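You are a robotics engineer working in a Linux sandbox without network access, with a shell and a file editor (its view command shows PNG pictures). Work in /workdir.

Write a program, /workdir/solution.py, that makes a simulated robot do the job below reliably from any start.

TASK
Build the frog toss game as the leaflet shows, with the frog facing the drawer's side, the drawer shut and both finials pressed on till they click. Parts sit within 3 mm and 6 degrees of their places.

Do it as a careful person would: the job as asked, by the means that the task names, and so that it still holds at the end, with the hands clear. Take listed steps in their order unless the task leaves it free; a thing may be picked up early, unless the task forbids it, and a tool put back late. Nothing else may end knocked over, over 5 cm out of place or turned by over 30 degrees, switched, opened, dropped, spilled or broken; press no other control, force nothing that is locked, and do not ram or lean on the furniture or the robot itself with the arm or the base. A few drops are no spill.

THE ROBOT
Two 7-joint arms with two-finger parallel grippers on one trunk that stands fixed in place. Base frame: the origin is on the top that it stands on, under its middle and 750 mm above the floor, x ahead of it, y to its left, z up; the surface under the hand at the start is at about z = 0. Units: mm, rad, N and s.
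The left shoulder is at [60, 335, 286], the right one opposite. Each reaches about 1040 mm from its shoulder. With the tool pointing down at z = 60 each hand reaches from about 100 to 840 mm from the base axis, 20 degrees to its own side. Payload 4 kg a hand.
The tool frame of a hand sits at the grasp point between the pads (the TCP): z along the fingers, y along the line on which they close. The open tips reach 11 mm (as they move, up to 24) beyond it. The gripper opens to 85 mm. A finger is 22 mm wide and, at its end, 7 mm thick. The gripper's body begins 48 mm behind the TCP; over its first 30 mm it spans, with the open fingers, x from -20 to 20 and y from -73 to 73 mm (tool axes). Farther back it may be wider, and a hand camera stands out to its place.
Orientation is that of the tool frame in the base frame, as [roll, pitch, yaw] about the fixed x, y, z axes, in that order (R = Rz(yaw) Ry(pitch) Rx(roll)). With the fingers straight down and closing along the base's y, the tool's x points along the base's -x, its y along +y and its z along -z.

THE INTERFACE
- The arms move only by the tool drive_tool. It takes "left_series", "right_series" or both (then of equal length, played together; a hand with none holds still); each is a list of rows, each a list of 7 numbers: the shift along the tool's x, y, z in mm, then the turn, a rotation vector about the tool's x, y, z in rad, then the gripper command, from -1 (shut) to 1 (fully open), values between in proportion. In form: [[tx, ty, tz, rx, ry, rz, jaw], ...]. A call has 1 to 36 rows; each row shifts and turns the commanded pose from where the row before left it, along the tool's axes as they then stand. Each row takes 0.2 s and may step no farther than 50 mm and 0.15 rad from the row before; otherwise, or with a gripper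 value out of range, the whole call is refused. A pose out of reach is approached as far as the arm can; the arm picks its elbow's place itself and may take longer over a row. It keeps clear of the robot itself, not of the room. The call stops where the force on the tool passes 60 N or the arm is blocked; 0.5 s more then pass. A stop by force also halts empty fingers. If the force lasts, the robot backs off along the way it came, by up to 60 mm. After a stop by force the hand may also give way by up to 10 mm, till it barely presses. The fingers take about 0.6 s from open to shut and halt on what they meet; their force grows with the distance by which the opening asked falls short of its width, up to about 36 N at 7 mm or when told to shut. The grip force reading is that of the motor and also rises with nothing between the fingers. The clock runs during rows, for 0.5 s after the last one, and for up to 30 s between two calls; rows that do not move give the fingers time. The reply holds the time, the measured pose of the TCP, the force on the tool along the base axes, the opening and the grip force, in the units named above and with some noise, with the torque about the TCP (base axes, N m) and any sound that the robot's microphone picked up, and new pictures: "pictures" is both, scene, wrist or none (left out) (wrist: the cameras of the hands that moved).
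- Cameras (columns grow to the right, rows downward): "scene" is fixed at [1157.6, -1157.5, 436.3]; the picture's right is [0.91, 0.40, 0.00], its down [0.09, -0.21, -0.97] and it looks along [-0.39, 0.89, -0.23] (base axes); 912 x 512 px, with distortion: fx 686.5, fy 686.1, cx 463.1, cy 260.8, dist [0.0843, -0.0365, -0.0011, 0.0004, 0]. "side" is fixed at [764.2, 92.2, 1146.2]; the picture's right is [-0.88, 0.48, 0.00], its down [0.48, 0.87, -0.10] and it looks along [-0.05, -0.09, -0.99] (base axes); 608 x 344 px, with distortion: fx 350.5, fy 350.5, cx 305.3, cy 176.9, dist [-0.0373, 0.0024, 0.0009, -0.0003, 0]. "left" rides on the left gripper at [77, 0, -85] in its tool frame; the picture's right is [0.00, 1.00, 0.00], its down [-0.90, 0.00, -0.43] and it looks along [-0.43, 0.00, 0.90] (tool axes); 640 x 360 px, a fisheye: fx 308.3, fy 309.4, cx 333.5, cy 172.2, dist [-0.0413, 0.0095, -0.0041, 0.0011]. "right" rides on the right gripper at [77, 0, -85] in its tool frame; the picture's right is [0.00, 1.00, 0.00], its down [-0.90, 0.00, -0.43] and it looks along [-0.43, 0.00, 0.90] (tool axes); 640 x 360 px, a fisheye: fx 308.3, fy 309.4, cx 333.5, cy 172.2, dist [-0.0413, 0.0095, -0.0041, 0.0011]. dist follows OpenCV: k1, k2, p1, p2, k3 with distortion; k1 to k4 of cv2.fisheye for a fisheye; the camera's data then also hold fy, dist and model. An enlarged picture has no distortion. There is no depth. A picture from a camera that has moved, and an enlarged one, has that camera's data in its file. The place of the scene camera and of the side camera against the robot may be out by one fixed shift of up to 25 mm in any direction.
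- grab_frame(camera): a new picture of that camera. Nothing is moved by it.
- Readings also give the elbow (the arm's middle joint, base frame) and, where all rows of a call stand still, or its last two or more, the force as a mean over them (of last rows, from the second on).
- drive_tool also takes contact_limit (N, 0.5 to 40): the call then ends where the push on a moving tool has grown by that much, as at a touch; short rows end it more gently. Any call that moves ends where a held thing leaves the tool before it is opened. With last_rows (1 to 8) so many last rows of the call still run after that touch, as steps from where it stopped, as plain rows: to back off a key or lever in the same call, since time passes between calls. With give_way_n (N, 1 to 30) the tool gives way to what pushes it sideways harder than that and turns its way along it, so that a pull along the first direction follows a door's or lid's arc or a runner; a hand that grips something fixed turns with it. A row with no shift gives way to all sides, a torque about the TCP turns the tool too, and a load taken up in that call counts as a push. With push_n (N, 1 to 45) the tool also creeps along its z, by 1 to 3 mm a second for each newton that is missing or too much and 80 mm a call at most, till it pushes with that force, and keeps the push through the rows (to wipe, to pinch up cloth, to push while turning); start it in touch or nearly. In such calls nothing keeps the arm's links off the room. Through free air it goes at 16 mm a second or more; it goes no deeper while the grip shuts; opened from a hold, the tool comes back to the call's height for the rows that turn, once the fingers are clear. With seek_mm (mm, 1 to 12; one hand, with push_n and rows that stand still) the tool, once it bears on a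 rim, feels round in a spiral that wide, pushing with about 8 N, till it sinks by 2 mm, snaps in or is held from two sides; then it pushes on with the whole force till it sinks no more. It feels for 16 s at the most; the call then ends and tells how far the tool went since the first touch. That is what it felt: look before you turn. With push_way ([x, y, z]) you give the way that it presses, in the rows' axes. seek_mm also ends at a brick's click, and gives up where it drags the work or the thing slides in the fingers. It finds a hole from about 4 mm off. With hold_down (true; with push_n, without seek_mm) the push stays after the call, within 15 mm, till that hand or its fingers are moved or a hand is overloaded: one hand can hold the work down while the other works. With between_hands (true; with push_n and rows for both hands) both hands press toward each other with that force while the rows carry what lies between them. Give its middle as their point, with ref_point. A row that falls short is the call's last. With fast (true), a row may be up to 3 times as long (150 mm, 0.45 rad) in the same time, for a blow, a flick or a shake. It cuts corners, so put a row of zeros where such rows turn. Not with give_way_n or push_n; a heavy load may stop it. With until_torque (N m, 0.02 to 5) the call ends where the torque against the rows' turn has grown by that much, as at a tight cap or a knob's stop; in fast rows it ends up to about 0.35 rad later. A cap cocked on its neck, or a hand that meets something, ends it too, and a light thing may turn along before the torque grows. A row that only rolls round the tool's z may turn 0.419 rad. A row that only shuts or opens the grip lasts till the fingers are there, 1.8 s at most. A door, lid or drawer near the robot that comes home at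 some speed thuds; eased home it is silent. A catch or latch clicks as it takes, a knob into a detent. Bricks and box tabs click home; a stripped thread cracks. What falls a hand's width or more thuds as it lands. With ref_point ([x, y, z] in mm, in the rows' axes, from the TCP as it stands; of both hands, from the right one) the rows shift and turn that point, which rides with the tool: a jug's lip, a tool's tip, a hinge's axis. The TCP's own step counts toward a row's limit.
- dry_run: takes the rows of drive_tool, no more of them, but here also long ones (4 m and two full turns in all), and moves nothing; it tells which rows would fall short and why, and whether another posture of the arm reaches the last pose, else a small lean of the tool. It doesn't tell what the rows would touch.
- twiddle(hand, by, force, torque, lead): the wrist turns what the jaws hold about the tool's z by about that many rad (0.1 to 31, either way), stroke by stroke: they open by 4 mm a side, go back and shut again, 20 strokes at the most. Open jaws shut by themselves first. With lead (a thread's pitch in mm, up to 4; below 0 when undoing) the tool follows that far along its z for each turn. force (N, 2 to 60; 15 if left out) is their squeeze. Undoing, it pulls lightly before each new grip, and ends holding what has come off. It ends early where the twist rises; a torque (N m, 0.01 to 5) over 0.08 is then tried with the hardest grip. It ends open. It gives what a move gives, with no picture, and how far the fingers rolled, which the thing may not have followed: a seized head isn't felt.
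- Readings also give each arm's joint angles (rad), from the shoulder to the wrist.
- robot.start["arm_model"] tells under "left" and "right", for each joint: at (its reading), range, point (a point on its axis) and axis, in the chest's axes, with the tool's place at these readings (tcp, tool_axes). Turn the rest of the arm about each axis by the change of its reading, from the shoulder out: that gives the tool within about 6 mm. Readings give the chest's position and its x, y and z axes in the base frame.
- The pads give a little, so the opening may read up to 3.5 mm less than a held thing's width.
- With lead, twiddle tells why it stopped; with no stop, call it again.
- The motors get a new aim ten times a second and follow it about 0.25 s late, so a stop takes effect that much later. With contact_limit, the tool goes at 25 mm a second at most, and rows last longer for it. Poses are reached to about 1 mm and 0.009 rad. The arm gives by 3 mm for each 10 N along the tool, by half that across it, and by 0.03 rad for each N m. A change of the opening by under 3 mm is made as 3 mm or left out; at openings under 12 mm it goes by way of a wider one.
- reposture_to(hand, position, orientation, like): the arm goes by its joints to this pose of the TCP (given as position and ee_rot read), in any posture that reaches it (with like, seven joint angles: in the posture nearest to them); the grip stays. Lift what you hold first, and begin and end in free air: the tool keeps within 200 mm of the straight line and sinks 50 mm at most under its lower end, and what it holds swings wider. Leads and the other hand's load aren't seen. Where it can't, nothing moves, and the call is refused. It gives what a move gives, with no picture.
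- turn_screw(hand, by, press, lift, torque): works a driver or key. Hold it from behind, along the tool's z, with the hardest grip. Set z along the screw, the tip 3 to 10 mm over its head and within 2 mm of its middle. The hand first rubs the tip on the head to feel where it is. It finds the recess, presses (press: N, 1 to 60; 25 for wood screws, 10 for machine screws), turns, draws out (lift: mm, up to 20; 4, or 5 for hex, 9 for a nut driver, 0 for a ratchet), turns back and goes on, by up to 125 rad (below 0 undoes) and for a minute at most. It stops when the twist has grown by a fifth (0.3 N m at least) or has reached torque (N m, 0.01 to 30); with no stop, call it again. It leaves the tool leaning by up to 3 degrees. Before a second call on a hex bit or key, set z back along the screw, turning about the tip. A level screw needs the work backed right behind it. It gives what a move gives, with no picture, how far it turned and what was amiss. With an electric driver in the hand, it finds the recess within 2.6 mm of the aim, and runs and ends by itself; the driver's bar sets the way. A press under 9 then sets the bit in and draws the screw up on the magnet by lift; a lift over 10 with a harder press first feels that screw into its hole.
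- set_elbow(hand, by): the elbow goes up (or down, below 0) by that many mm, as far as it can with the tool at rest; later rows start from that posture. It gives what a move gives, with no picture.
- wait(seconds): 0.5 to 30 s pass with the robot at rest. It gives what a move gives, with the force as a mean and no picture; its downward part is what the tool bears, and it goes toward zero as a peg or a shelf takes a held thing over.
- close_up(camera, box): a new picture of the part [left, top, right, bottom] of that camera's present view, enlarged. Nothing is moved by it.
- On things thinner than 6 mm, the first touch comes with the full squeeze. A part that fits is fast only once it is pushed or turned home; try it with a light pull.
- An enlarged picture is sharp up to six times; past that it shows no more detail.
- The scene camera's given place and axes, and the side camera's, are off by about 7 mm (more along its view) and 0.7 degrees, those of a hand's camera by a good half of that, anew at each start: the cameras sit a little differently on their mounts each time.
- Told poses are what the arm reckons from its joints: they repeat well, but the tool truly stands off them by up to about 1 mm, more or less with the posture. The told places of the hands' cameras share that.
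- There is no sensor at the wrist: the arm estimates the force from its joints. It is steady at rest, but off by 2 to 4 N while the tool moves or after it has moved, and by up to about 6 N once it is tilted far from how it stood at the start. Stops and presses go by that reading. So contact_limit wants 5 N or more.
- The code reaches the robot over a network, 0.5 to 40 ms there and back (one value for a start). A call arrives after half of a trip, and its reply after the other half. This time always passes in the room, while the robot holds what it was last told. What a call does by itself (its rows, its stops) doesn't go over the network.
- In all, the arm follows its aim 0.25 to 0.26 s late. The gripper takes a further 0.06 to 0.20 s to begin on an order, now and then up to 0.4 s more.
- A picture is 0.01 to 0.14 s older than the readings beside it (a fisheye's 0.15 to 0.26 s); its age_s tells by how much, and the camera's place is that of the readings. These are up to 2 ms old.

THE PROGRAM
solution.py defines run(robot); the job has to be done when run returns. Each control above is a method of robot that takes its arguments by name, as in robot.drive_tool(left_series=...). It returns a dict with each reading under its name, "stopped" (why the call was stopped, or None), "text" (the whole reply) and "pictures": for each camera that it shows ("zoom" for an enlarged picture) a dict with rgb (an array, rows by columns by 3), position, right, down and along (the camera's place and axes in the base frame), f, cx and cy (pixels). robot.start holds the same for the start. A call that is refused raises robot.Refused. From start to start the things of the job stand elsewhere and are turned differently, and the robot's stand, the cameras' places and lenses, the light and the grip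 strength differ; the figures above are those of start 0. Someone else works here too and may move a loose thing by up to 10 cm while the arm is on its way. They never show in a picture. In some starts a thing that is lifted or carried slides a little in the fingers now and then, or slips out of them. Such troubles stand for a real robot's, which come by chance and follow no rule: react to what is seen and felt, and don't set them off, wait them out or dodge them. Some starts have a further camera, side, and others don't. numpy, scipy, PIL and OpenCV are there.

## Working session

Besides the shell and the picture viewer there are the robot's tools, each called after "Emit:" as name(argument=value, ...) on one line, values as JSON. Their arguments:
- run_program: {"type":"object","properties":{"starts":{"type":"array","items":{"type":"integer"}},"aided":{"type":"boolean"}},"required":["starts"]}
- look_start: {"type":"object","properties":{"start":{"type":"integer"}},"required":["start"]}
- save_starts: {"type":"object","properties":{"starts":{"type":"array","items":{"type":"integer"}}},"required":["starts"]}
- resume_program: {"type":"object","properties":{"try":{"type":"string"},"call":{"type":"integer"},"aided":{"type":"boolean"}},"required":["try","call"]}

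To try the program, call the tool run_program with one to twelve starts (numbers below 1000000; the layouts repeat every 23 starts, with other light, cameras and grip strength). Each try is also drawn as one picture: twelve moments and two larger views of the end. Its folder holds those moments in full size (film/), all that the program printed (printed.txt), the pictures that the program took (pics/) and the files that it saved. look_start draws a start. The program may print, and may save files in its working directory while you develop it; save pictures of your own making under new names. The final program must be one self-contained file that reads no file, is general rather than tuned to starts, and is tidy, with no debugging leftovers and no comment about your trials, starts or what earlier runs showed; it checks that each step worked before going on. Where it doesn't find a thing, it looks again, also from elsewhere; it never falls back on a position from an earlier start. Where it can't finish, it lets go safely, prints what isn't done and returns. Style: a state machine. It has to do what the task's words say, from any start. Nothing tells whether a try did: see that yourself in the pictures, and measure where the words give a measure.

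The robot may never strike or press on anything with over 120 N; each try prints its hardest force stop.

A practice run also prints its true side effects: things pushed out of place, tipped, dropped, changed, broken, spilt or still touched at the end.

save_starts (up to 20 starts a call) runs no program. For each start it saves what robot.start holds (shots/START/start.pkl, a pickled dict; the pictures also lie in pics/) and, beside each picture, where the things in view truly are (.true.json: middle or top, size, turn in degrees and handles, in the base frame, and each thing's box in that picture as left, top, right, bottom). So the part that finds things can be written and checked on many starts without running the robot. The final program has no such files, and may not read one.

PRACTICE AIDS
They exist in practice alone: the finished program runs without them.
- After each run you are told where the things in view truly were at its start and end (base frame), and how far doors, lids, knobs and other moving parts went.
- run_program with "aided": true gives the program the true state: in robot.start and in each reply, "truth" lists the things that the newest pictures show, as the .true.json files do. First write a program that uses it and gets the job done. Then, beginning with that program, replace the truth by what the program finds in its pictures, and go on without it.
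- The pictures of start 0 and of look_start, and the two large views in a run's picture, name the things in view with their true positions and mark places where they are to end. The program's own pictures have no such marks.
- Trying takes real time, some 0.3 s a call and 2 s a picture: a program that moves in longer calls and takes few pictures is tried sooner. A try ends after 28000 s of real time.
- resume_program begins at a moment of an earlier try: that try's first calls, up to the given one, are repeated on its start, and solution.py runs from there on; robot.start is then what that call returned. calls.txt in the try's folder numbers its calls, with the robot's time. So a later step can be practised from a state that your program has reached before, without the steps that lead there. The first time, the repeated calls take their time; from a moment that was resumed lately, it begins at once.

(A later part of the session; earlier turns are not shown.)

```bash
cd /workdir; cat src/00_head.py src/10_geometry.py src/20_shapes.py
```

```text
"""Builds the frog toss game with two arms and their hand cameras."""

import functools
import itertools

import cv2
import numpy as np
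from scipy import ndimage
from scipy.spatial import ConvexHull
from scipy.spatial.transform import Rotation

GREEN, BROWN, BRASS, WOOD, RED, WHITE, BLUE, WALNUT, DARK, UNKNOWN = range(10)


# --------------------------------------------------------------------------------------
# Geometry: poses are 4 x 4 matrices, shapes are unions of convex solids
# --------------------------------------------------------------------------------------

EX, EY, EZ = np.eye(3)


def unit(v):
    v = np.asarray(v, float)
    return v / (np.linalg.norm(v, axis=-1, keepdims=True) + 1e-12)


def pose(R=None, p=(0, 0, 0)):
    T = np.eye(4)
    if R is not None:
        T[:3, :3] = R
    T[:3, 3] = p
    return T


def shift(x=0.0, y=0.0, z=0.0):
    return pose(None, (x, y, z))


def rotation(vector):
    return cv2.Rodrigues(np.asarray(vector, float))[0]


def turn(axis, degrees):
    return pose(rotation(unit(axis) * np.radians(degrees)))


def rotvec(R):
    return Rotation.from_matrix(R[:3, :3]).as_rotvec()


def inv(T):
    return pose(T[:3, :3].T, -T[:3, :3].T @ T[:3, 3])


def apply(T, points):
    return np.asarray(points, float) @ T[:3, :3].T + T[:3, 3]


def moved(T, vector):
    """The pose T, shifted along the base's axes."""
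    return pose(T[:3, :3], T[:3, 3] + vector)


def heading(T):
    return np.degrees(np.arctan2(T[1, 0], T[0, 0]))


def angle(a, b):
    return np.degrees(np.arccos(np.clip(unit(a) @ unit(b), -1, 1)))


def apart(A, B):
    """Distance in mm and angle in degrees between two poses."""
    return np.linalg.norm(A[:3, 3] - B[:3, 3]), np.degrees(np.linalg.norm(rotvec(A[:3, :3].T @ B[:3, :3])))


def between(A, B, share):
    R = A[:3, :3] @ rotation(rotvec(A[:3, :3].T @ B[:3, :3]) * share)
    return pose(R, A[:3, 3] + (B[:3, 3] - A[:3, 3]) * share)


def aligning(a, b):
    """The smallest rotation that takes direction a to direction b."""
    axis = np.cross(unit(a), unit(b))
    if np.linalg.norm(axis) < 1e-6:
        axis = np.cross(a, EX if abs(unit(a)[0]) < 0.9 else EY)
    return turn(axis, angle(a, b))


class Solid:
    """The convex hull of some points, painted in one colour."""

    def __init__(self, points, colour, smooth=False):
        self.points, self.colour = np.asarray(points, float), colour
        hull = ConvexHull(self.points)
        alike = np.abs(hull.equations[:, None] - hull.equations[None]).max(-1) < 1e-5
        first, face = np.unique(alike.argmax(1), return_inverse=True)
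        self.normals, self.offsets = hull.equations[first, :3], -hull.equations[first, 3]
        edges = [(*np.delete(corners, k), face[i], face[j])
                 for i, corners in enumerate(hull.simplices)
                 for k, j in enumerate(hull.neighbors[i]) if i < j and face[i] != face[j]]
        self.edges = np.array(edges)
        bend = (self.normals[self.edges[:, 2]] * self.normals[self.edges[:, 3]]).sum(1)
        self.sharp = bend < (0.55 if smooth else 0.85)
        self.low, self.high = self.points.min(0), self.points.max(0)
        self.middle = (self.low + self.high) / 2
        self.radius = np.linalg.norm(self.points - self.middle, axis=1).max()


def corners(x, y, z):
    """Corners of a box; a single number stands for the range from minus to plus that number."""
    spans = [(-s, s) if np.isscalar(s) else s for s in (x, y, z)]
    return np.array(list(itertools.product(*spans)), float)


def box(x, y, z, colour, at=np.eye(4)):
    return Solid(apply(at, corners(x, y, z)), colour)


def peg(x, y, bottom, top, chamfer, colour, at=np.eye(4)):
    """A box that tapers at its lower end."""
    inset, rise = chamfer
    tip = corners(x - inset, y - inset, (bottom, bottom))[::2]
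    return Solid(apply(at, np.vstack([corners(x, y, (bottom + rise, top)), tip])), colour)


def lathe(profile, colour, at=np.eye(4), sides=24):
    """A solid of revolution about z; the profile lists (radius, height)."""
    a = np.arange(sides) * 2 * np.pi / sides
    rings = [np.c_[r * np.cos(a), r * np.sin(a), np.full(sides, z)] for r, z in profile]
    return Solid(apply(at, np.vstack(rings)), colour, smooth=True)


def ellipsoid(radii, colour, at=np.eye(4), count=70):
    k = np.arange(count) + 0.5
    z, a = 1 - 2 * k / count, k * np.pi * (3 - 5 ** 0.5)
    sphere = np.c_[np.sqrt(1 - z * z) * np.cos(a), np.sqrt(1 - z * z) * np.sin(a), z]
    return Solid(apply(at, sphere * radii * (1 + 2 / count)), colour, smooth=True)


class Shape:
    """A union of solids, with points along its edges for matching it to pictures."""

    def __init__(self, solids, spacing=1.2):
        self.solids = solids
        self.vertices = np.vstack([s.points for s in solids])
        self.low, self.high = self.vertices.min(0), self.vertices.max(0)
        self.middle = (self.low + self.high) / 2
        self.radius = np.linalg.norm(self.vertices - self.middle, axis=1).max()
        self.middles = np.array([s.middle for s in solids])
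        self.radii = np.array([s.radius for s in solids])
        starts = np.cumsum([0] + [len(s.points) for s in solids])
        ends = np.vstack([s.edges[:, :2] + k for s, k in zip(solids, starts)])
        faces = np.vstack([s.normals[s.edges[:, 2:]] for s in solids])
        sharp = np.concatenate([s.sharp for s in solids])
        length = np.linalg.norm(self.vertices[ends[:, 1]] - self.vertices[ends[:, 0]], axis=1)
        count = np.maximum(np.rint(length / spacing), np.where(sharp & (length > 5), 3, 1)).astype(int)
        edge = np.repeat(np.arange(len(ends)), count)
        self.share = np.concatenate([(np.arange(n) + 0.5) / n for n in count])[:, None]
        self.ends, self.faces, self.sharp = ends[edge], faces[edge], sharp[edge]
        a, b = self.vertices[self.ends[:, 0]], self.vertices[self.ends[:, 1]]
        self.marks, self.tangents = a + (b - a) * self.share, unit(b - a)

    def clearance(self, points, reach=25.0):
        """Distance of points from the shape (a lower bound, negative inside), up to reach."""
        result = np.full(len(points), float(reach))
        low, high = points.min(0) - reach, points.max(0) + reach
        for s in self.solids:
            if (s.low > high).any() or (s.high < low).any():
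                continue
            near = np.flatnonzero(((points > s.low - reach) & (points < s.high + reach)).all(1))
            if len(near):
                result[near] = np.minimum(result[near], (points[near] @ s.normals.T - s.offsets).max(1))
        return result

    def grid(self, spacing, margin=0.0):
        axes = [np.linspace(a - margin, b + margin, max(2, int((b - a + 2 * margin) / spacing) + 1))
                for a, b in zip(self.low, self.high)]
        return np.stack(np.meshgrid(*axes, indexing="ij"), -1).reshape(-1, 3)


class Body:
    """A shape at a pose."""

    def __init__(self, shape, T, name=""):
        self.shape, self.T, self.name = shape, T, name
        self.rests = []     # the ways up in which it has been put down

    @property
    def middle(self):
        return apply(self.T, self.shape.middle)

    @property
    def vertices(self):
        return apply(self.T, self.shape.vertices)


def cast(origin, rays, bodies):
    """First hits of unit rays: distance, body number (-1 for none), colour and surface normal."""
    count = len(rays)
    distance, which = np.full(count, 1e5), np.full(count, -1)
    colour, normal = np.full(count, UNKNOWN), np.zeros((count, 3))
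    for number, body in enumerate(bodies):
        shape, R = body.shape, body.T[:3, :3]
        to = body.middle - origin
        index = np.flatnonzero(to @ to - np.maximum(rays @ to, 0) ** 2 < shape.radius ** 2)
        if not len(index):
            continue
        start, local = (origin - body.T[:3, 3]) @ R, rays[index] @ R
        to = shape.middles - start
        passes = (to * to).sum(1)[:, None] - np.maximum(to @ local.T, 0) ** 2 < shape.radii[:, None] ** 2
        for k in np.flatnonzero(passes.any(1)):
            solid, near = shape.solids[k], np.flatnonzero(passes[k])
            slope = local[near] @ solid.normals.T
            slope[slope == 0] = 1e-12
            t = (solid.offsets - solid.normals @ start) / slope
            entering = np.where(slope < 0, t, -np.inf)
            face = entering.argmax(1)
            enter = entering[np.arange(len(near)), face]
            hit = (enter > 0) & (enter < np.where(slope > 0, t, np.inf).min(1)) & (enter < distance[index[near]])
            rays_hit = index[near[hit]]
            distance[rays_hit], which[rays_hit], colour[rays_hit] = enter[hit], number, solid.colour
            normal[rays_hit] = solid.normals[face[hit]] @ R.T
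    return distance, which, colour, normal


# --------------------------------------------------------------------------------------
# The kit. In the cabinet's frame the drawer's side is -y; a part's z points up when it is built in.
# --------------------------------------------------------------------------------------

DECK = 69.0           # height of the cabinet's top
SILL = 11.0           # height of the floor that the drawer runs on
TRAY = 8.0            # thickness of the two trays
SIDES = (-1, 1)


def span(side, a, b):
    return sorted((side * a, side * b))


def mouth(x, y, half_x, half_y, z):
    """The dark patch that a square hole makes in a top face."""
    return box(half_x, half_y, (z - 0.3, z + 0.02), DARK, shift(x, y))


def cabinet_shape():
    solids = [box(130, 95, (53, DECK), BLUE), box(130, 95, (3, SILL - 0.4), WALNUT), box(130, (85, 95), (3, 53), WALNUT),
              mouth(0, 36, 12.4, 8.4, DECK), mouth(0, -40, 13.4, 14.4, DECK)]
    for s in SIDES:
        solids += [box(span(s, 101, 130), 95, (3, 53), WALNUT), box(span(s, 15, 20), (-48, -32), (DECK, 85.5), BRASS)]
        solids += [lathe([(12.5, DECK - 0.3), (12.5, DECK + 0.02)], DARK, shift(s * x, y), 20)
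                   for x, y in ((64, -36), (68, 36))]
        for t in SIDES:
            solids += [mouth(116 * s, 81 * t, 6.4, 6.4, DECK), mouth(64 * s + 21 * t, -36, 3.4, 4.4, DECK),
                       box(span(s, 15, 20), span(t, 3.1, 8), (85, 96), BRASS, shift(0, -40))]
    return Shape(solids, 2.0)


def drawer_shape():
    """Origin: at the bottom of the front panel's inner face."""
    back = np.vstack([corners(100, (146, 148), (0, 40)), corners(97, (152, 152), (1.5, 38))[[0, 1, 4, 5]]])
    knob = shift(0, -8, 22) @ turn(EX, 90)
    solids = [box(105, (-8, 0), (0, 44), RED), box(100, (0, 148), (0, 4), WOOD), Solid(back, WOOD),
              lathe([(4.5, 0), (4.5, 13)], BRASS, knob, 12),
              lathe([(8.5, 12), (9.7, 13.5), (9.7, 21.5), (8, 23)], BRASS, knob, 16)]
    for s in SIDES:
        solids += [box(span(s, 95.3, 100), (0, 146), (0, 40), WOOD), box(span(s, 31.2, 35), (0, 146), (0, 35), WOOD)]
    return Shape(solids, 2.5)


def frog_shape():
    """Origin: at the middle of the plate's underside; the frog faces -y."""
    solids = [box(23, 26, (0, 3), BRASS), peg(12, 8, -10, 0, (1.5, 2.5), BRASS)]
    for radii, y, z, pitch, colour in (((17.8, 22.6, 14.8), 3.1, 18.3, -25, BRASS), ((16.8, 17.3, 4.6), -14.5, 24.4, 8, BRASS),
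                                       ((16.7, 17.5, 5.8), -11.1, 37.2, -38, BRASS), ((11.2, 8.7, 7), -14, 30.5, 0, DARK)):
        solids.append(ellipsoid(radii, colour, shift(0, y, z) @ turn(EX, pitch), 90))
    for radii, x, y, z in (((6.9, 13, 9), 16.1, 9.6, 10), ((3.8, 4.2, 9), 14.1, -14, 12.2),
                           ((5.6, 7, 1.9), 15, -18, 4.4), ((4.5, 4.5, 4.5), 10.2, -8, 43.1)):
        solids += [ellipsoid(radii, BRASS, shift(s * x, y, z), 40) for s in SIDES]
    return Shape(solids, 1.5)


def wheel_shape():
    """Origin: at the middle of the axle, which runs along x."""
    axle = lathe([(1.5, -26), (2.5, -25), (2.5, 25), (1.5, 26)], DARK, turn(EY, 90), 12)
    return Shape([axle, box(13.5, 16, 1.3, BRASS), box(13.5, 1.3, 16, BRASS)], 1.0)


def bridge_shape():
    """Origin: midway between the soles of its legs."""
    solids = []
    for k in range(8):
        ring = [(r * np.cos(a), 12 + r * np.sin(a)) for r in (18.4, 25.5) for a in (k * np.pi / 8, (k + 1) * np.pi / 8)]
        solids.append(Solid([(x, y, z) for x, z in ring for y in (-6, 6)], BRASS))
    for s in SIDES:
        solids += [box(span(s, 18.4, 25.5), 6, (0, 12), BRASS), peg(3, 4, -9, 0, (0.8, 1.5), BRASS, shift(21 * s))]
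    return Shape(solids, 1.0)


def post_shape(height, pin):
    """Origin: at the middle of its shoulder; its grooves open toward +x and +y."""
    z = (0, height)
    solids = [box((-11, 5), (-11, 5), z, RED), box(11, (-11, -3.5), z, RED), box((-11, -3.5), 11, z, RED),
              box((3.5, 11), (3.5, 11), z, RED), peg(6, 6, -15, 0, (1.4, 2.5), WOOD)]
    if pin:
        solids.append(lathe([(3, height), (3, height + 7), (2, height + 8)], WOOD, sides=14))
    return Shape(solids, 1.2)


def board_shape(length, height, other_height):
    """Origin: at the middle of its lower edge; its height at the -x end comes first."""
    half = length / 2
    outline = ((-half, 3), (half, 3), (-half, height), (half, other_height))
    points = [(x, y, z) for x, z in outline for y in (-3, 3)]
    return Shape([Solid(np.vstack([points, corners(half - 1.5, 1.5, (0, 0))[::2]]), WHITE)], 2.0)


def finial_shape():
    """Origin: at the mouth of its bore."""
    return Shape([lathe([(10.6, 0), (10.6, 8), (9.6, 9)], BRASS), lathe([(3.2, -0.02), (3.2, 0.3)], DARK, sides=12),
                  lathe([(10.4, 8), (12, 13), (11.1, 18), (7.5, 22), (3.5, 24)], BRASS)], 1.0)


def brass_tray_shape():
    """Origin: on the table under the paddle wheel's cradle."""
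    solids = [box((-160, 100), (-115, 205), (0, TRAY), BROWN), box(17.8, 14.5, (TRAY, 20.5), WOOD, shift(50, -65))]
    solids += [lathe([(2.6, TRAY), (2.6, 14), (1.6, 15)], WOOD, shift(x), 10) for x in (-80, -135)]
    for x in (-14, -56, -94, -136):
        solids += [box(8.9, 9.9, (TRAY, 20), WOOD, shift(x, -65)), mouth(x, -65, 3.8, 4.8, 20)]
    for s in SIDES:
        solids.append(box(span(s, 14.8, 24.5), 9.4, (TRAY, 27.8), WOOD))
        solids += [box(span(s, 14.8, 24.5), span(t, 3.2, 9.4), (27, 31.5), WOOD) for t in SIDES]
    return Shape(solids, 2.0)


def wood_tray_shape():
    """Origin: on the table under the third of the posts' sockets."""
    solids = [box((-225, 95), (-35, 220), (0, TRAY), BROWN)]
    for x in (-125, -65, 0, 65):
        solids += [box(11.9, 11.9, (TRAY, 25), WOOD, shift(x)), mouth(x, 0, 6.8, 6.8, 25)]
    for k, x in enumerate((10, 10, -25, -25)):
        solids += [box(50, span(s, 3.5, 10.4), (TRAY, 19), WOOD, shift(x, 69 + 42 * k)) for s in SIDES]
    return Shape(solids, 2.0)


def leaflet_shape():
    """Origin: at the middle of its front edge; it leans back toward +y."""
    sheet = [(x, y + k, z) for x in (-210.5, 210.5) for y, z in ((0, 3.5), (150, 266)) for k in (0, 3)]
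    prop = [(x, y, z) for x in (-120, 120) for y, z in ((4, 3), (152, 264), (190, 3))]
    return Shape([box(210.5, (0, 193), (0, 3.5), WHITE), Solid(sheet, UNKNOWN), Solid(prop, WHITE)], 5.0)


SHAPES = {"cabinet": cabinet_shape(), "drawer": drawer_shape(), "frog": frog_shape(), "wheel": wheel_shape(),
          "bridge": bridge_shape(), "tall post": post_shape(110, True), "short post": post_shape(45, False),
          "back board": board_shape(221, 106, 106), "front rail": board_shape(221, 30, 30),
          "side fence": board_shape(151, 100, 40), "finial": finial_shape(),
          "brass tray": brass_tray_shape(), "wood tray": wood_tray_shape(), "leaflet": leaflet_shape()}

# The parts, the largest of each colour first: colour, number, and the turns that leave the shape as it is
NO_TURN, HALF_TURN = [np.eye(4)], [np.eye(4), turn(EZ, 180)]
KINDS = {"drawer": (WOOD, 1, NO_TURN), "back board": (WHITE, 1, NO_TURN), "side fence": (WHITE, 2, NO_TURN),
         "front rail": (WHITE, 1, HALF_TURN), "tall post": (RED, 2, NO_TURN), "short post": (RED, 2, NO_TURN),
         "frog": (BRASS, 1, NO_TURN),
         "wheel": (BRASS, 1, [A @ turn(EX, a) for A in HALF_TURN for a in (0, 90, 180, 270)]),
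         "bridge": (BRASS, 2, HALF_TURN), "finial": (BRASS, 2, [turn(EZ, a) for a in range(0, 360, 15)])}

# What the trays' holders are made for, in the trays' frames
HOLDERS = {"brass tray": [("wheel", shift(0, 0, 30.3) @ turn(EX, 15)), ("frog", shift(50, -65, 20.5))]
           + [("bridge", shift(x, -65, 20)) for x in (-35, -115)] + [("finial", shift(x, 0, TRAY)) for x in (-80, -135)],
           "wood tray": [("tall post", shift(x, 0, 25) @ turn(EZ, 90)) for x in (0, 65)]
           + [("short post", shift(x, 0, 25) @ turn(EZ, 90)) for x in (-125, -65)]
           + [("side fence", shift(10, y, TRAY)) for y in (69, 111)]
           + [("front rail", shift(-25, 153, TRAY)), ("back board", shift(-25, 195, TRAY) @ turn(EZ, 180))]}
SMALL_PARTS = ("short post", "frog", "bridge", "finial")


class Step:
    """One part's place in the cabinet's frame, how deep it goes in, and which way."""

    def __init__(self, name, place, depth, way=-EZ):
        self.name, self.place, self.depth, self.way = name, place, depth, way
        self.part, self.setbacks = None, 0


def leaflet_steps():
    steps = [Step("drawer", shift(0, -95, SILL), 152, EY), Step("frog", shift(0, 36, DECK), 10),
             Step("wheel", shift(0, -40, 88), 11)]
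    steps += [Step("bridge", shift(64 * s, -36, DECK), 9) for s in SIDES]
    steps += [Step(name, shift(x, y, DECK) @ turn(EZ, degrees), 15) for name, x, y, degrees in (
        ("tall post", -116, 81, -90), ("tall post", 116, 81, 180), ("short post", -116, -81, 0), ("short post", 116, -81, 90))]
    steps += [Step("back board", shift(0, 81, DECK), 110), Step("front rail", shift(0, -81, DECK), 45)]
    steps += [Step("side fence", shift(116 * s, 0, DECK) @ turn(EZ, -90), 110) for s in SIDES]
    return steps + [Step("finial", shift(116 * s, 81, DECK + 110), 8) for s in SIDES]
```

```bash
cd /workdir; cat src/30_vision.py
```

```text
# --------------------------------------------------------------------------------------
# Pictures, and the matching of shapes to their edges
# --------------------------------------------------------------------------------------

def ramp(x, zero, one):
    return np.clip((x - zero) / (one - zero), 0, 1)


def colour_table():
    """For 64 levels of red, green and blue: how well they match each colour. 0.5 is "may be"."""
    r, g, b = np.meshgrid(*[np.arange(2, 256, 4, dtype=np.float32)] * 3, indexing="ij")
    reddish, bluish, light = np.log((r + 8) / (g + 8)), np.log((b + 8) / (g + 8)), np.maximum(np.maximum(r, g), b)
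    hue = reddish + 0.42 * bluish
    dim, glare = 0.5 * ramp(light, 45, 22), 0.5 * ramp(r, 165, 215) * ramp(reddish, -0.2, -0.1)
    warm = ramp(reddish, -0.08, 0.0) * ramp(hue, 0.42, 0.25)
    table = np.ones(r.shape + (10,), np.float32)
    table[..., GREEN] = ramp(reddish, -0.03, -0.11) * ramp(bluish, 0.1, 0.02) * ramp(bluish, -0.48, -0.33) * (1 - 2 * glare)
    table[..., BROWN] = warm * ramp(bluish, -0.46, -0.32) * ramp(hue, 0.25, 0.15) * ramp(light, 175, 135)
    table[..., BRASS] = np.maximum(ramp(bluish, -0.3, -0.62) * ramp(hue, 0.3, 0.15), np.maximum(dim, glare))
    table[..., WOOD] = np.maximum(warm * ramp(bluish, -0.2, -0.34) * ramp(bluish, -1.15, -0.8) * ramp(light, 40, 75), glare)
    table[..., RED] = np.maximum(ramp(hue, 0.2, 0.42), 0.6 * dim)
    table[..., WHITE] = ramp(reddish, -0.11, -0.05) * ramp(reddish, 0.3, 0.18) * ramp(bluish, -0.55, -0.36) * ramp(light, 85, 140)
    table[..., BLUE] = ramp(reddish, -0.06, -0.2) * ramp(bluish, 0.0, 0.1)
    table[..., WALNUT] = np.maximum(ramp(reddish, -0.05, 0.05) * ramp(light, 150, 110), 2 * dim)
    table[..., DARK] = np.maximum(ramp(light, 110, 60), 0.5)
    return table


COLOUR_TABLE = colour_table()
CONFUSABLE = np.eye(10, dtype=bool)     # [a, b]: a thing of colour b may look like colour a
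CONFUSABLE[:, UNKNOWN] = True
CONFUSABLE[BRASS, [WOOD, WALNUT, DARK]] = CONFUSABLE[WOOD, [BRASS, WHITE, WALNUT]] = True
CONFUSABLE[WHITE, [WOOD, BROWN]] = CONFUSABLE[WALNUT, [BROWN, WOOD, BRASS, RED, DARK]] = True
CONFUSABLE[BROWN, [WALNUT, WOOD, WHITE, DARK]] = CONFUSABLE[RED, WALNUT] = True


def matches(rgb, colour):
    level = rgb.astype(np.uint8) >> 2
    return COLOUR_TABLE[level[..., 0], level[..., 1], level[..., 2], colour]


class Lens:
    """The projection of a camera or of an enlarged picture."""

    def __init__(self, picture):
        self.f = np.array([picture["f"], picture.get("fy", picture["f"])])
        self.centre = np.array([picture["cx"], picture["cy"]])
        self.model, self.k = picture.get("model"), picture.get("dist")
        self.size = np.array(picture["rgb"].shape[1::-1])

    def project(self, points):
        x, z, k = points[..., :2], points[..., 2:], self.k
        if self.model == "fisheye":
            r = np.linalg.norm(x, axis=-1, keepdims=True) + 1e-9
            t = np.arctan2(r, z)
            x = x / r * t * (1 + k[0] * t ** 2 + k[1] * t ** 4 + k[2] * t ** 6 + k[3] * t ** 8)
            return np.where(t < 0.97, x * self.f + self.centre, -1e4)
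        return np.where(z > 1, np.clip(x / np.maximum(z, 1) * self.f + self.centre, -1e4, 1e4), -1e4)

    def rays(self, pixels):
        x, k = (pixels - self.centre) / self.f, self.k
        if self.model != "fisheye":
            return unit(np.concatenate([x, np.ones_like(x[..., :1])], -1))
        r = t = np.linalg.norm(x, axis=-1, keepdims=True)
        for _ in range(4):
            t = r / (1 + k[0] * t ** 2 + k[1] * t ** 4 + k[2] * t ** 6 + k[3] * t ** 8)
        return np.concatenate([unit(x) * np.sin(t), np.cos(t)], -1)

    def inside(self, pixels, margin=2):
        return ((pixels >= margin) & (pixels <= self.size - 1 - margin)).all(-1)


def told_pose(picture):
    axes = np.array([picture["right"], picture["down"], picture["along"]], float).T
    return pose(Rotation.from_matrix(axes).as_matrix(), picture["position"])


class Joint:
    """A pose that a fit may adjust: along and about its own axes, within the given spreads."""

    def __init__(self, T, spread_mm, spread_degrees):
        self.T, self.rest = T.copy(), T.copy()
        self.spread = np.r_[np.broadcast_to(spread_mm, 3), np.radians(np.broadcast_to(spread_degrees, 3))]

    @property
    def offset(self):
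        change = inv(self.rest) @ self.T
        return np.r_[change[:3, 3], rotvec(change)]

    def adjust(self, step):
        self.T = self.T @ pose(rotation(step[3:]), step[:3])


def chain_pose(chain):
    """Multiplies a chain of joints and fixed poses; also gives each joint's own pose in the base frame."""
    T, joints = np.eye(4), []
    for link in chain:
        T = T @ (link.T if isinstance(link, Joint) else link)
        if isinstance(link, Joint):
            joints.append((link, T))
    return T, joints


class View:
    """A picture, the chain of poses that leads to its camera, and the robot's own parts in it."""

    def __init__(self, picture, chain, robot_parts=()):
        self.lens, self.rgb, self.chain = Lens(picture), picture["rgb"], chain
        self.robot_parts = list(robot_parts)
        self.smooth = cv2.GaussianBlur(self.rgb, (0, 0), 0.8)

    @property
    def T(self):
        return chain_pose(self.chain)[0]

    def project(self, points):
        return self.lens.project(apply(inv(self.T), points))

    def sample(self, pixels, image=None):
        image = self.smooth if image is None else image
        grid = pixels.reshape(len(pixels), -1, 2).astype(np.float32)
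        values = cv2.remap(image, grid, None, cv2.INTER_LINEAR, borderMode=cv2.BORDER_REPLICATE)
        return values.reshape(pixels.shape[:-1] + image.shape[2:]).astype(np.float32)


class Edges:
    """The edges of a body that one view should show, and where the picture has edges near them."""

    STEPS = 41

    def __init__(self, view, body, chain, others, reach, most=260, outline_only=False):
        self.view, self.chain, self.count = view, chain, 0
        camera, shape, T = view.T, body.shape, chain_pose(chain)[0]
        eye = apply(inv(T), camera[:3, 3])
        facing = (shape.faces * (eye - shape.marks)[:, None]).sum(-1) > 0
        index = np.flatnonzero(np.where(shape.sharp, facing.any(1), facing[:, 0] != facing[:, 1]))
        index = index[view.lens.inside(view.project(apply(T, shape.marks[index])), 4)]
        index = index[np.linspace(0, len(index) - 1, min(len(index), 3 * most)).astype(int)]
        if not len(index):
            return
        to = apply(T, shape.marks[index]) - camera[:3, 3]
        depth, ray = np.linalg.norm(to, axis=1), unit(to)
        along = shape.tangents[index] @ T[:3, :3].T
        across = np.cross(along, ray)
        upright = np.linalg.norm(across, axis=1) > 0.25
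        across = unit(across)
        pixel = depth / view.lens.f[0]
        aside = np.maximum(0.45, 1.2 * pixel)[:, None] * across
        scene = [Body(shape, T)] + [b for b in others if b is not body] + view.robot_parts
        hits = cast(camera[:3, 3], unit(np.vstack([to, to - aside, to + aside])), scene)
        distance, which, colour, normal = (h.reshape(3, len(index), *h.shape[1:]) for h in hits)
        own = which[1:] == 0
        outline = own[0] != own[1]
        crease = own.all(0) & (((normal[1] * normal[2]).sum(1) < 0.6) | (colour[1] != colour[2])
                               | (np.abs(distance[1] - distance[2]) > 6 + 8 * pixel))
        covered = (~own & (distance[1:] < depth - 1)).any(0)
        wanted = outline | (crease & ((colour[1] != colour[2]) | (not outline_only)))
        keep = np.flatnonzero(upright & wanted & ~covered & (distance[0] > depth - 0.6))
        keep = keep[np.linspace(0, len(keep) - 1, min(len(keep), most)).astype(int)]
        if len(keep) < 4:
            return
        self.count, self.index, self.marks = len(keep), index[keep], shape.marks[index[keep]]
        self.depth, self.pixel, self.colours = depth[keep], pixel[keep], colour[1:, keep]
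        self.own, self.across = own[:, keep], across[keep] @ camera[:3, :3]
        self.search(to[keep] @ camera[:3, :3], along[keep] @ camera[:3, :3], reach)

    def search(self, points, along, reach):
        """Finds the three best edges on a line across each point."""
        step = np.maximum(2 * reach / (self.STEPS - 1), 0.6 * self.pixel)
        t = (np.arange(self.STEPS) - self.STEPS // 2) * step[:, None]
        line = points[:, None] + t[..., None] * self.across[:, None]
        strip = np.maximum(self.pixel, step / 2)[:, None, None] * along[:, None]
        pixels = [self.view.lens.project(line + k * strip) for k in (-1.2, 0, 1.2)]
        rgb = sum(self.view.sample(p) for p in pixels) / 3
        change = rgb[:, 2:] - rgb[:, :-2]
        tint = change - change.mean(-1, keepdims=True)
        strength = np.sqrt((change ** 2).mean(-1) + 3 * (tint ** 2).mean(-1))
        strength *= self.view.lens.inside(pixels[1])[:, 1:-1]
        a, b, c = strength[:, :-2], strength[:, 1:-1], strength[:, 2:]
        place = t[:, 2:-2] + step[:, None] * np.clip((a - c) / (2 * (a - 2 * b + c) - 1e-9), -0.5, 0.5)
        contrast = b / (25 + rgb[:, 2:-2].mean(-1))
        worth = np.where((b > a) & (b >= c), contrast ** 2 / (contrast ** 2 + 0.06 ** 2), 0) * self.plausible(rgb)
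        worth *= np.sqrt(contrast / (contrast.max(1, keepdims=True) + 1e-9))
        worth *= np.abs(place) < reach + 2 * step[:, None]
        best = np.argsort(-worth, axis=1)[:, :3]
        self.places, self.worth = np.take_along_axis(place, best, 1), np.take_along_axis(worth, best, 1)

    def plausible(self, rgb):
        """For each place on the lines: whether the colours on its two sides are as expected."""
        index, result = np.arange(2, self.STEPS - 2), 1.0
        for side, step in enumerate((-3, 3)):
            own, here, there = self.own[side, :, None], self.colours[side, :, None], self.colours[1 - side, :, None]
            match = matches(rgb[:, np.clip(index + step, 0, self.STEPS - 1)], np.where(own, here, there))
            alike = CONFUSABLE[there, here] | (there == DARK)
            result = result * np.where(own, 0.15 + 0.85 * ramp(match, 0, 0.5), 1 - 0.8 * ramp(match, 0.5, 1) * ~alike)
        return result

    def measure(self, tolerance):
        """For each point: its place in the base frame, how far it is off its edge, and a weight."""
        camera = self.view.T
        points = apply(chain_pose(self.chain)[0], self.marks)
        local = apply(inv(camera), points)
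        now = (local * self.across).sum(1) * self.depth / np.linalg.norm(local, axis=1)
        off = now[:, None] - self.places
        pull = self.worth * np.exp(-0.5 * (off / np.maximum(tolerance, 0.8 * self.pixel)[:, None]) ** 2)
        total = pull.sum(1)
        return points, self.across @ camera[:3, :3].T, (pull * off).sum(1) / (total + 1e-9), total / (total + 0.15)


def normal_equations(edge_sets, joints, tolerance):
    """Rows and right-hand side of the least-squares step for the joints."""
    column = {id(j): 6 * k for k, j in enumerate(joints)}
    rows, offs = [], []
    for edges in edge_sets:
        points, across, off, weight = edges.measure(tolerance)
        J = np.zeros((edges.count, 6 * len(joints)))
        for sign, chain in ((1, edges.chain), (-1, edges.view.chain)):
            for joint, T in chain_pose(chain)[1]:
                if id(joint) in column:
                    k = column[id(joint)]
                    J[:, k:k + 3] += sign * across @ T[:3, :3]
                    J[:, k + 3:k + 6] += sign * np.cross(points - T[:3, 3], across) @ T[:3, :3]
        noise = np.hypot(0.5 * tolerance + 0.1, 0.7 * edges.pixel) * np.sqrt(1 + edges.count / 60)
        scale = np.sqrt(weight) / noise
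        rows.append(J * scale[:, None])
        offs.append(off * scale)
    rows.append(np.diag(np.concatenate([1 / j.spread for j in joints])))
    offs.append(np.concatenate([j.offset / j.spread for j in joints]))
    return np.vstack(rows), np.concatenate(offs)


def fit(views, targets, joints, others=(), reaches=(4.0, 2.0, 1.0), **options):
    """Adjusts the joints till the targets' edges lie on those in the pictures.

    Each target is a body and the chain that gives its pose. Returns, for each target, the share of
    its expected edges that were found.
    """
    edge_sets = []
    for reach in reaches:
        scene = [b for b, _ in targets] + [b for b in others if all(b is not t for t, _ in targets)]
        for body, chain in targets:
            body.T = chain_pose(chain)[0]
        edge_sets = [Edges(view, body, chain, scene, reach, **options) for view in views for body, chain in targets]
        edge_sets = [e for e in edge_sets if e.count]
        for tolerance in np.array([0.7, 0.5, 0.35, 0.25, 0.25]) * reach:
            if joints:
                J, off = normal_equations(edge_sets, joints, tolerance)
                step = np.linalg.solve(J.T @ J, -J.T @ off)
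                for k, joint in enumerate(joints):
                    joint.adjust(step[6 * k:6 * k + 6])
    shares = []
    for body, chain in targets:
        body.T = chain_pose(chain)[0]
        found = np.concatenate([np.zeros(3)] + [e.measure(0.4)[3] for e in edge_sets if e.chain is chain])
        shares.append(float(found.mean()) / 0.87)
    return shares
```

```bash
cd /workdir; cat src/35_finding.py
```

```text
# --------------------------------------------------------------------------------------
# Finding things: the large ones in views from above, the small ones as lumps of their colour
# --------------------------------------------------------------------------------------

CELL = 6.0
CHART = np.stack(np.meshgrid(np.arange(-60, 1000, CELL), np.arange(-780, 780, CELL), indexing="ij"), -1)
GOOD_FIT = 0.72


class Backdrop:
    """What one view shows of the known bodies, worked out on a coarse grid of its pixels."""

    def __init__(self, view, bodies):
        self.view, self.T = view, view.T
        self.stride = 4 if view.lens.model == "fisheye" else 6
        pixels = np.stack(np.meshgrid(*[np.arange(0.0, n + self.stride, self.stride) for n in view.lens.size]), -1)
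        rays = view.lens.rays(pixels).reshape(-1, 3) @ self.T[:3, :3].T
        depth, _, colour, _ = cast(self.T[:3, 3], rays, bodies + view.robot_parts)
        depth, self.colour = depth.reshape(pixels.shape[:2]), colour.reshape(pixels.shape[:2])
        self.depth = np.minimum(ndimage.maximum_filter(depth, 2) + 1, ndimage.minimum_filter(depth, 3) + 15)

    def evidence(self, points, colour, lenient=False):
        """For each point: whether the view shows it, how well it matches the colour (if lenient, it or
        what is right beside it), and whether what lies behind it might look the same."""
        local = apply(inv(self.T), points)
        pixels = self.view.lens.project(local)
        seen = self.view.lens.inside(pixels)
        pixels = np.where(seen[:, None], pixels, 0)
        cell, pixel = tuple(np.rint(pixels / self.stride).astype(int).T[::-1]), np.rint(pixels).astype(int)
        seen &= np.linalg.norm(local, axis=1) < self.depth[cell]
        doubtful = ndimage.binary_dilation(CONFUSABLE[colour][self.colour], np.ones((3, 3)))[cell]
        match = matches(self.view.smooth, colour)
        if lenient:
            match = cv2.dilate(match, np.ones((2 * self.stride - 5,) * 2, np.uint8))
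        return seen, match[pixel[:, 1], pixel[:, 0]], doubtful


def top_view(backdrops, colour, z, unseen=0.0):
    """A chart of how well the level z matches the colour, as a mean over the views."""
    points = np.c_[CHART.reshape(-1, 2), np.full(CHART[..., 0].size, z)]
    total, count = 0.3 * unseen, 0.3
    for backdrop in backdrops:
        seen, match, _ = backdrop.evidence(points, colour)
        total, count = total + seen * ramp(match, 0.4, 0.9), count + seen
    return (total / count).reshape(CHART.shape[:2]).astype(np.float32)


def chart_places(layers, count, turns=range(0, 360, 4)):
    """The best poses of a pattern. A layer is a chart and rectangles (x, y, weight), the later over the earlier."""
    reach = int(max(np.abs(corners(x, y, 0)).max() for _, patches in layers for x, y, _ in patches) * 1.42 / CELL) + 1
    offsets = np.stack(np.meshgrid(*[np.arange(-reach, reach + 1) * CELL] * 2, indexing="ij"), -1)
    scores = np.zeros((len(turns),) + CHART.shape[:2], np.float32)
    for k, degrees in enumerate(turns):
        local = offsets @ turn(EZ, degrees)[:2, :2]
        for chart, patches in layers:
            kernel, free = np.zeros(local.shape[:2], np.float32), True
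            for x, y, weight in patches[::-1]:
                low, high = corners(x, y, 0)[[0, -1], :2]
                inside = ((local >= low) & (local <= high)).all(-1) & free
                kernel[inside], free = weight / max(inside.sum(), 1), free & ~inside
            scores[k] += cv2.filter2D(chart, -1, kernel, borderType=cv2.BORDER_CONSTANT)
    places = []
    for _ in range(count):
        k, i, j = np.unravel_index(scores.argmax(), scores.shape)
        places.append(shift(*CHART[i, j]) @ turn(EZ, turns[k]))
        alike = np.abs((np.array(turns) - turns[k] + 180) % 360 - 180) < 25
        scores[alike, max(i - 7, 0):i + 8, max(j - 7, 0):j + 8] = -9
    return places


def loose(T, pivot, spread_mm, spread_degrees):
    """A chain for the pose T that may shift along the outer frame's axes and turn about the pivot."""
    return [Joint(shift(*pivot), spread_mm, spread_degrees), moved(T, -np.asarray(pivot))]


def settle(views, name, guesses, spreads, others, reaches, **options):
    """The best fit of a shape from several first guesses: its body, and the share of its edges found."""
    results = []
    for T in guesses:
        body = Body(SHAPES[name], T, name)
        chain = loose(T, body.middle, *spreads)
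        share = fit(views, [(body, chain)], chain[:1], others, reaches, **options)[0]
        results.append((body, share))
    return max(results, key=lambda result: result[1])


FLAT = ((10, 10, 0.2), (0.02, 0.02, 3))


def find_cabinet(views):
    """The cabinet. Matching it in all the views also tells how the cameras sit on their mounts."""
    blue = top_view([Backdrop(view, []) for view in views], BLUE, DECK)
    T = chart_places([(blue, [(150, 115, -1), (130, 95, 1)])], 1, range(0, 180, 3))[0]
    mounts = list({view.arm.mount for view in views})
    for _ in range(2):
        joint = Joint(T, *FLAT)
        fit(views, [(Body(SHAPES["cabinet"], T), [joint])], [joint] + mounts, [], (10, 7, 5, 3))
        cabinet, share = settle(views, "cabinet", [joint.T @ flip for flip in HALF_TURN], FLAT, [], (3, 2))
        T = cabinet.T
    return cabinet, share


def find_table(green):
    """The table's top: the rectangle round the largest green region of a chart."""
    labels, _ = ndimage.label(ndimage.binary_opening(green > 0.3, iterations=2))
    region = labels == np.bincount(labels[labels > 0]).argmax()
    (x, y), (length, width), degrees = cv2.minAreaRect(CHART[region].astype(np.float32))
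    return Body(Shape([box(length / 2, width / 2, (-20, 0), GREEN)], 1e3), shift(x, y) @ turn(EZ, degrees), "table")


def within(table, points, margin):
    """Whether points lie over the table, at least this far from its edge."""
    return (np.abs((points[..., :2] - table.T[:2, 3]) @ table.T[:2, :2]) < table.shape.high[:2] - margin).all(-1)


def bare_table(backdrops, table):
    """A chart that is low where something covers the table."""
    return np.where(within(table, CHART, 6), ramp(top_view(backdrops, GREEN, 0, 0.15), 0, 0.4), np.float32(0.7))


def find_leaflet(views, backdrops, green, others):
    white = top_view(backdrops, WHITE, 0)
    places = chart_places([(green, [(240, (-30, 80), 1), (210, (0, 150), -1)]), (white, [(240, (-30, 80), -1), (210, (0, 150), 1.5)])], 3)
    return settle(views, "leaflet", places, FLAT, others, (20, 14, 8, 4), outline_only=True)


def find_drawer(views, backdrops, others):
    red, wood = top_view(backdrops, RED, 35), top_view(backdrops, WOOD, 12) + top_view(backdrops, WHITE, 12) / 2
    places = chart_places([(red, [(130, (-30, 30), -0.7), (105, (-12, 4), 1.5)]),
                           (np.minimum(wood, 0.7), [(130, (-40, 180), -1), (100, (0, 150), 1)])], 2)
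    return settle(views, "drawer", [moved(T, 6 * EZ) for T in places], ((10, 10, 4), (0.5, 0.5, 3)), others, (12, 7, 3))


def find_tray(views, backdrops, name, green, others):
    """A tray, by its outline and its holders."""
    shape = SHAPES[name]
    x, y = zip(shape.solids[0].low[:2], shape.solids[0].high[:2])
    rim = [np.add(ends, (-24, 24)) for ends in (x, y)]
    holders = [(*zip(s.low[:2], s.high[:2]), 0.1) for s in shape.solids if s.colour == WOOD and s.radius > 14][:6]
    layers = [(top_view(backdrops, BROWN, TRAY, 0.4), [(*rim, -1), (x, y, 1)]), (green, [(*rim, 0.7), (x, y, -1.5)]),
              (top_view(backdrops, WOOD, 20), holders)]
    places = chart_places(layers, 4, range(0, 360, 3))
    return settle(views, name, places, FLAT, others, (10, 6, 3), most=120)


def coloured_space(backdrops, points, colour, bodies, trust):
    """For points in space: how well the views agree that something of this colour is there (0 to 1).
    A match in front of something that looks alike counts only by the share trust."""
    alive, support, objection = np.arange(len(points)), np.zeros(len(points)), np.zeros(len(points))
    for backdrop in backdrops:
        seen, match, doubtful = backdrop.evidence(points[alive], colour, trust > 0)
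        weight = seen * (1.0 if backdrop.view.lens.model == "fisheye" else 3.0)
        support[alive] += weight * np.where(doubtful, trust * match, ramp(match, 0.3, 1))
        objection[alive] += weight * ramp(match, 0.45, 0.1)
        alive = alive[objection[alive] < 2.5]
    alive = alive[gaps(spheres_at(points[alive]), bodies, 2, table=False) > 0.5]
    score = np.zeros(len(points))
    score[alive] = support[alive] / (support[alive] + 3 * objection[alive] + 0.6)
    return score


def lattice(low, high, spacing):
    return np.stack(np.meshgrid(*[np.arange(a, b, spacing) for a, b in zip(low, high)], indexing="ij"), -1)


class Lump:
    """Something of one colour whose kind and pose aren't known yet."""

    def __init__(self, points, colour):
        self.points, self.colour, self.views, self.sights = points, colour, [], []
        self.middle = (points.min(0) + points.max(0)) / 2
        self.size = np.linalg.norm(np.ptp(points, axis=0)) + 6
        low, high = points.min(0) - 4, points.max(0) + 4
        self.body = Body(Shape([box(*zip(low * [1, 1, 0], high), UNKNOWN)], 1e3), np.eye(4), "lump")


def find_lumps(backdrops, colour, bodies, table, low, high, spacing=4.0):
    """Lumps of a colour over the table within a box, the largest first."""
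    points = lattice(low, high, spacing)
    over = within(table, points, -10)
    filled = np.zeros(over.shape, bool)
    filled[over] = coloured_space(backdrops, points[over], colour, bodies, 0.0) > 0.6
    labels, _ = ndimage.label(ndimage.binary_dilation(filled), np.ones((3, 3, 3)))
    groups = [points[where][filled[where] & (labels[where] == k + 1)] for k, where in enumerate(ndimage.find_objects(labels))]
    groups.sort(key=len, reverse=True)
    return [Lump(group, colour) for group in groups if len(group) * spacing ** 3 > 900]


def even_turns(count):
    """Rotations spread evenly over all there are."""
    s = np.arange(count) + 0.5
    r, q, a, b = np.sqrt(s / count), np.sqrt(1 - s / count), 2 * np.pi * s / 2 ** 0.5, 2 * np.pi * s / 1.533751168755
    return Rotation.from_quat(np.c_[r * np.sin(a), r * np.cos(a), q * np.sin(b), q * np.cos(b)]).as_matrix()


def scattered(points, count, apart_by=0.0):
    """Some of the points, each as far as can be from those before it."""
    chosen, distance = [0], np.linalg.norm(points - points[0], axis=1)
    while len(chosen) < count and distance.max() > apart_by:
        chosen.append(distance.argmax())
        distance = np.minimum(distance, np.linalg.norm(points - points[chosen[-1]], axis=1))
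    return points[chosen]


@functools.lru_cache(maxsize=None)
def skin(name):
    """Points on the part's surface where it has its main colour."""
    shape = SHAPES[name]
    painted = Shape([s for s in shape.solids if s.colour == KINDS[name][0]], 2.0).marks
    return scattered(painted[shape.clearance(painted) > -0.3], 60)


def misfit(name, A, B):
    """How far two poses of a part are apart (mm, degrees), given that some turns don't change it."""
    middle = shift(*SHAPES[name].middle)
    return min((apart(A @ middle, B @ S @ middle) for S in KINDS[name][2]), key=lambda d: d[1])


def lookalikes(name, T):
    """The poses in which a part has much the same outline as in this one."""
    if "post" in name:
        flip = shift(z=SHAPES[name].solids[0].high[2]) @ turn(EX, 180)
        return [T @ F @ turn(EZ, a) for F in (np.eye(4), flip) for a in (0, 90, 180, 270)]
    return [T]


class Hull:
    """The space round a lump that its colour may fill, as far as the views can tell."""

    def __init__(self, lump, views, bodies):
        self.spacing = max(1.6, lump.size / 70)
        self.low = np.maximum(lump.points.min(0) - 22, (-1e4, -1e4, -3))
        points = lattice(self.low, lump.points.max(0) + 22, self.spacing)
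        backdrops = [Backdrop(view, bodies) for view in views]
        score = coloured_space(backdrops, points.reshape(-1, 3), lump.colour, bodies, 0.35)
        self.filled = score.reshape(points.shape[:3]) > 0.45
        self.filled |= ndimage.binary_closing(self.filled, iterations=2)
        distance = ndimage.distance_transform_edt(~self.filled) * self.spacing
        self.distance = ndimage.gaussian_filter(distance, 0.8)
        self.slope = np.stack(np.gradient(self.distance, self.spacing), -1)
        self.seeds = scattered(np.vstack([lump.points.mean(0), lump.points]), 12, 17)

    def poses(self, name, count):
        """The poses in which the part fits in best."""
        points = skin(name)
        centre, turns = points.mean(0), even_turns(max(900 // len(KINDS[name][2]), 80))
        R, p = np.tile(turns, (len(self.seeds), 1, 1)), np.repeat(self.seeds, len(turns), axis=0)
        for keep in (1e5, 1e5, 2500, 2500, 1200, 600, 600, 400, 400, 400, 400, 400):
            arms = (points - centre) @ R.transpose(0, 2, 1)
            exact = (arms + p[:, None] - self.low) / self.spacing
            cell = np.clip(np.rint(exact), 0, np.array(self.filled.shape) - 1).astype(int)
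            index = tuple(np.moveaxis(cell, -1, 0))
            slope = self.slope[index]
            out = np.maximum(self.distance[index] + (slope * (exact - cell)).sum(-1) * self.spacing, 0)
            best = np.argsort((out ** 2).mean(1))[:int(keep)]
            R, p, out, J = R[best], p[best], out[best], np.concatenate([slope[best], np.cross(arms[best], slope[best])], -1)
            damping = np.diag([0.5] * 3 + [0.5 * SHAPES[name].radius ** 2] * 3)
            step = np.linalg.solve(J.transpose(0, 2, 1) @ J + damping, -J.transpose(0, 2, 1) @ out[..., None])[..., 0]
            R, p = Rotation.from_rotvec(step[:, 3:]).as_matrix() @ R, p + step[:, :3]
        costs, looks = np.sqrt((out ** 2).mean(1)), []
        for k in np.flatnonzero(costs < min(1.5 * costs[0] + 0.5, 2.5)):
            look = (points - centre) @ R[k].T + p[k]
            if all(SHAPES[name].clearance(apply(inv(other), look)).max() > 0.16 * SHAPES[name].radius for other in looks):
                looks += lookalikes(name, pose(R[k], p[k] - R[k] @ centre))
            if len(looks) >= count:
                break
        return looks


def recognise(views, name, guesses, bodies):
    """The best fit of a part among several poses that are right to within a few mm."""
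    trials = [settle(views, name, [T], (4, 15), bodies, (3.5, 2), most=90) for T in guesses]
    trials.sort(key=lambda trial: -trial[1])
    body, share = settle(views, name, [body.T for body, _ in trials[:3]], (3, 10), bodies, (2, 1.2, 1))
    outside = apply(body.T, skin(name)[skin(name)[:, 2] >= 0])
    return body, share * np.mean(gaps(spheres_at(outside), bodies, 1) > -2.5)
```

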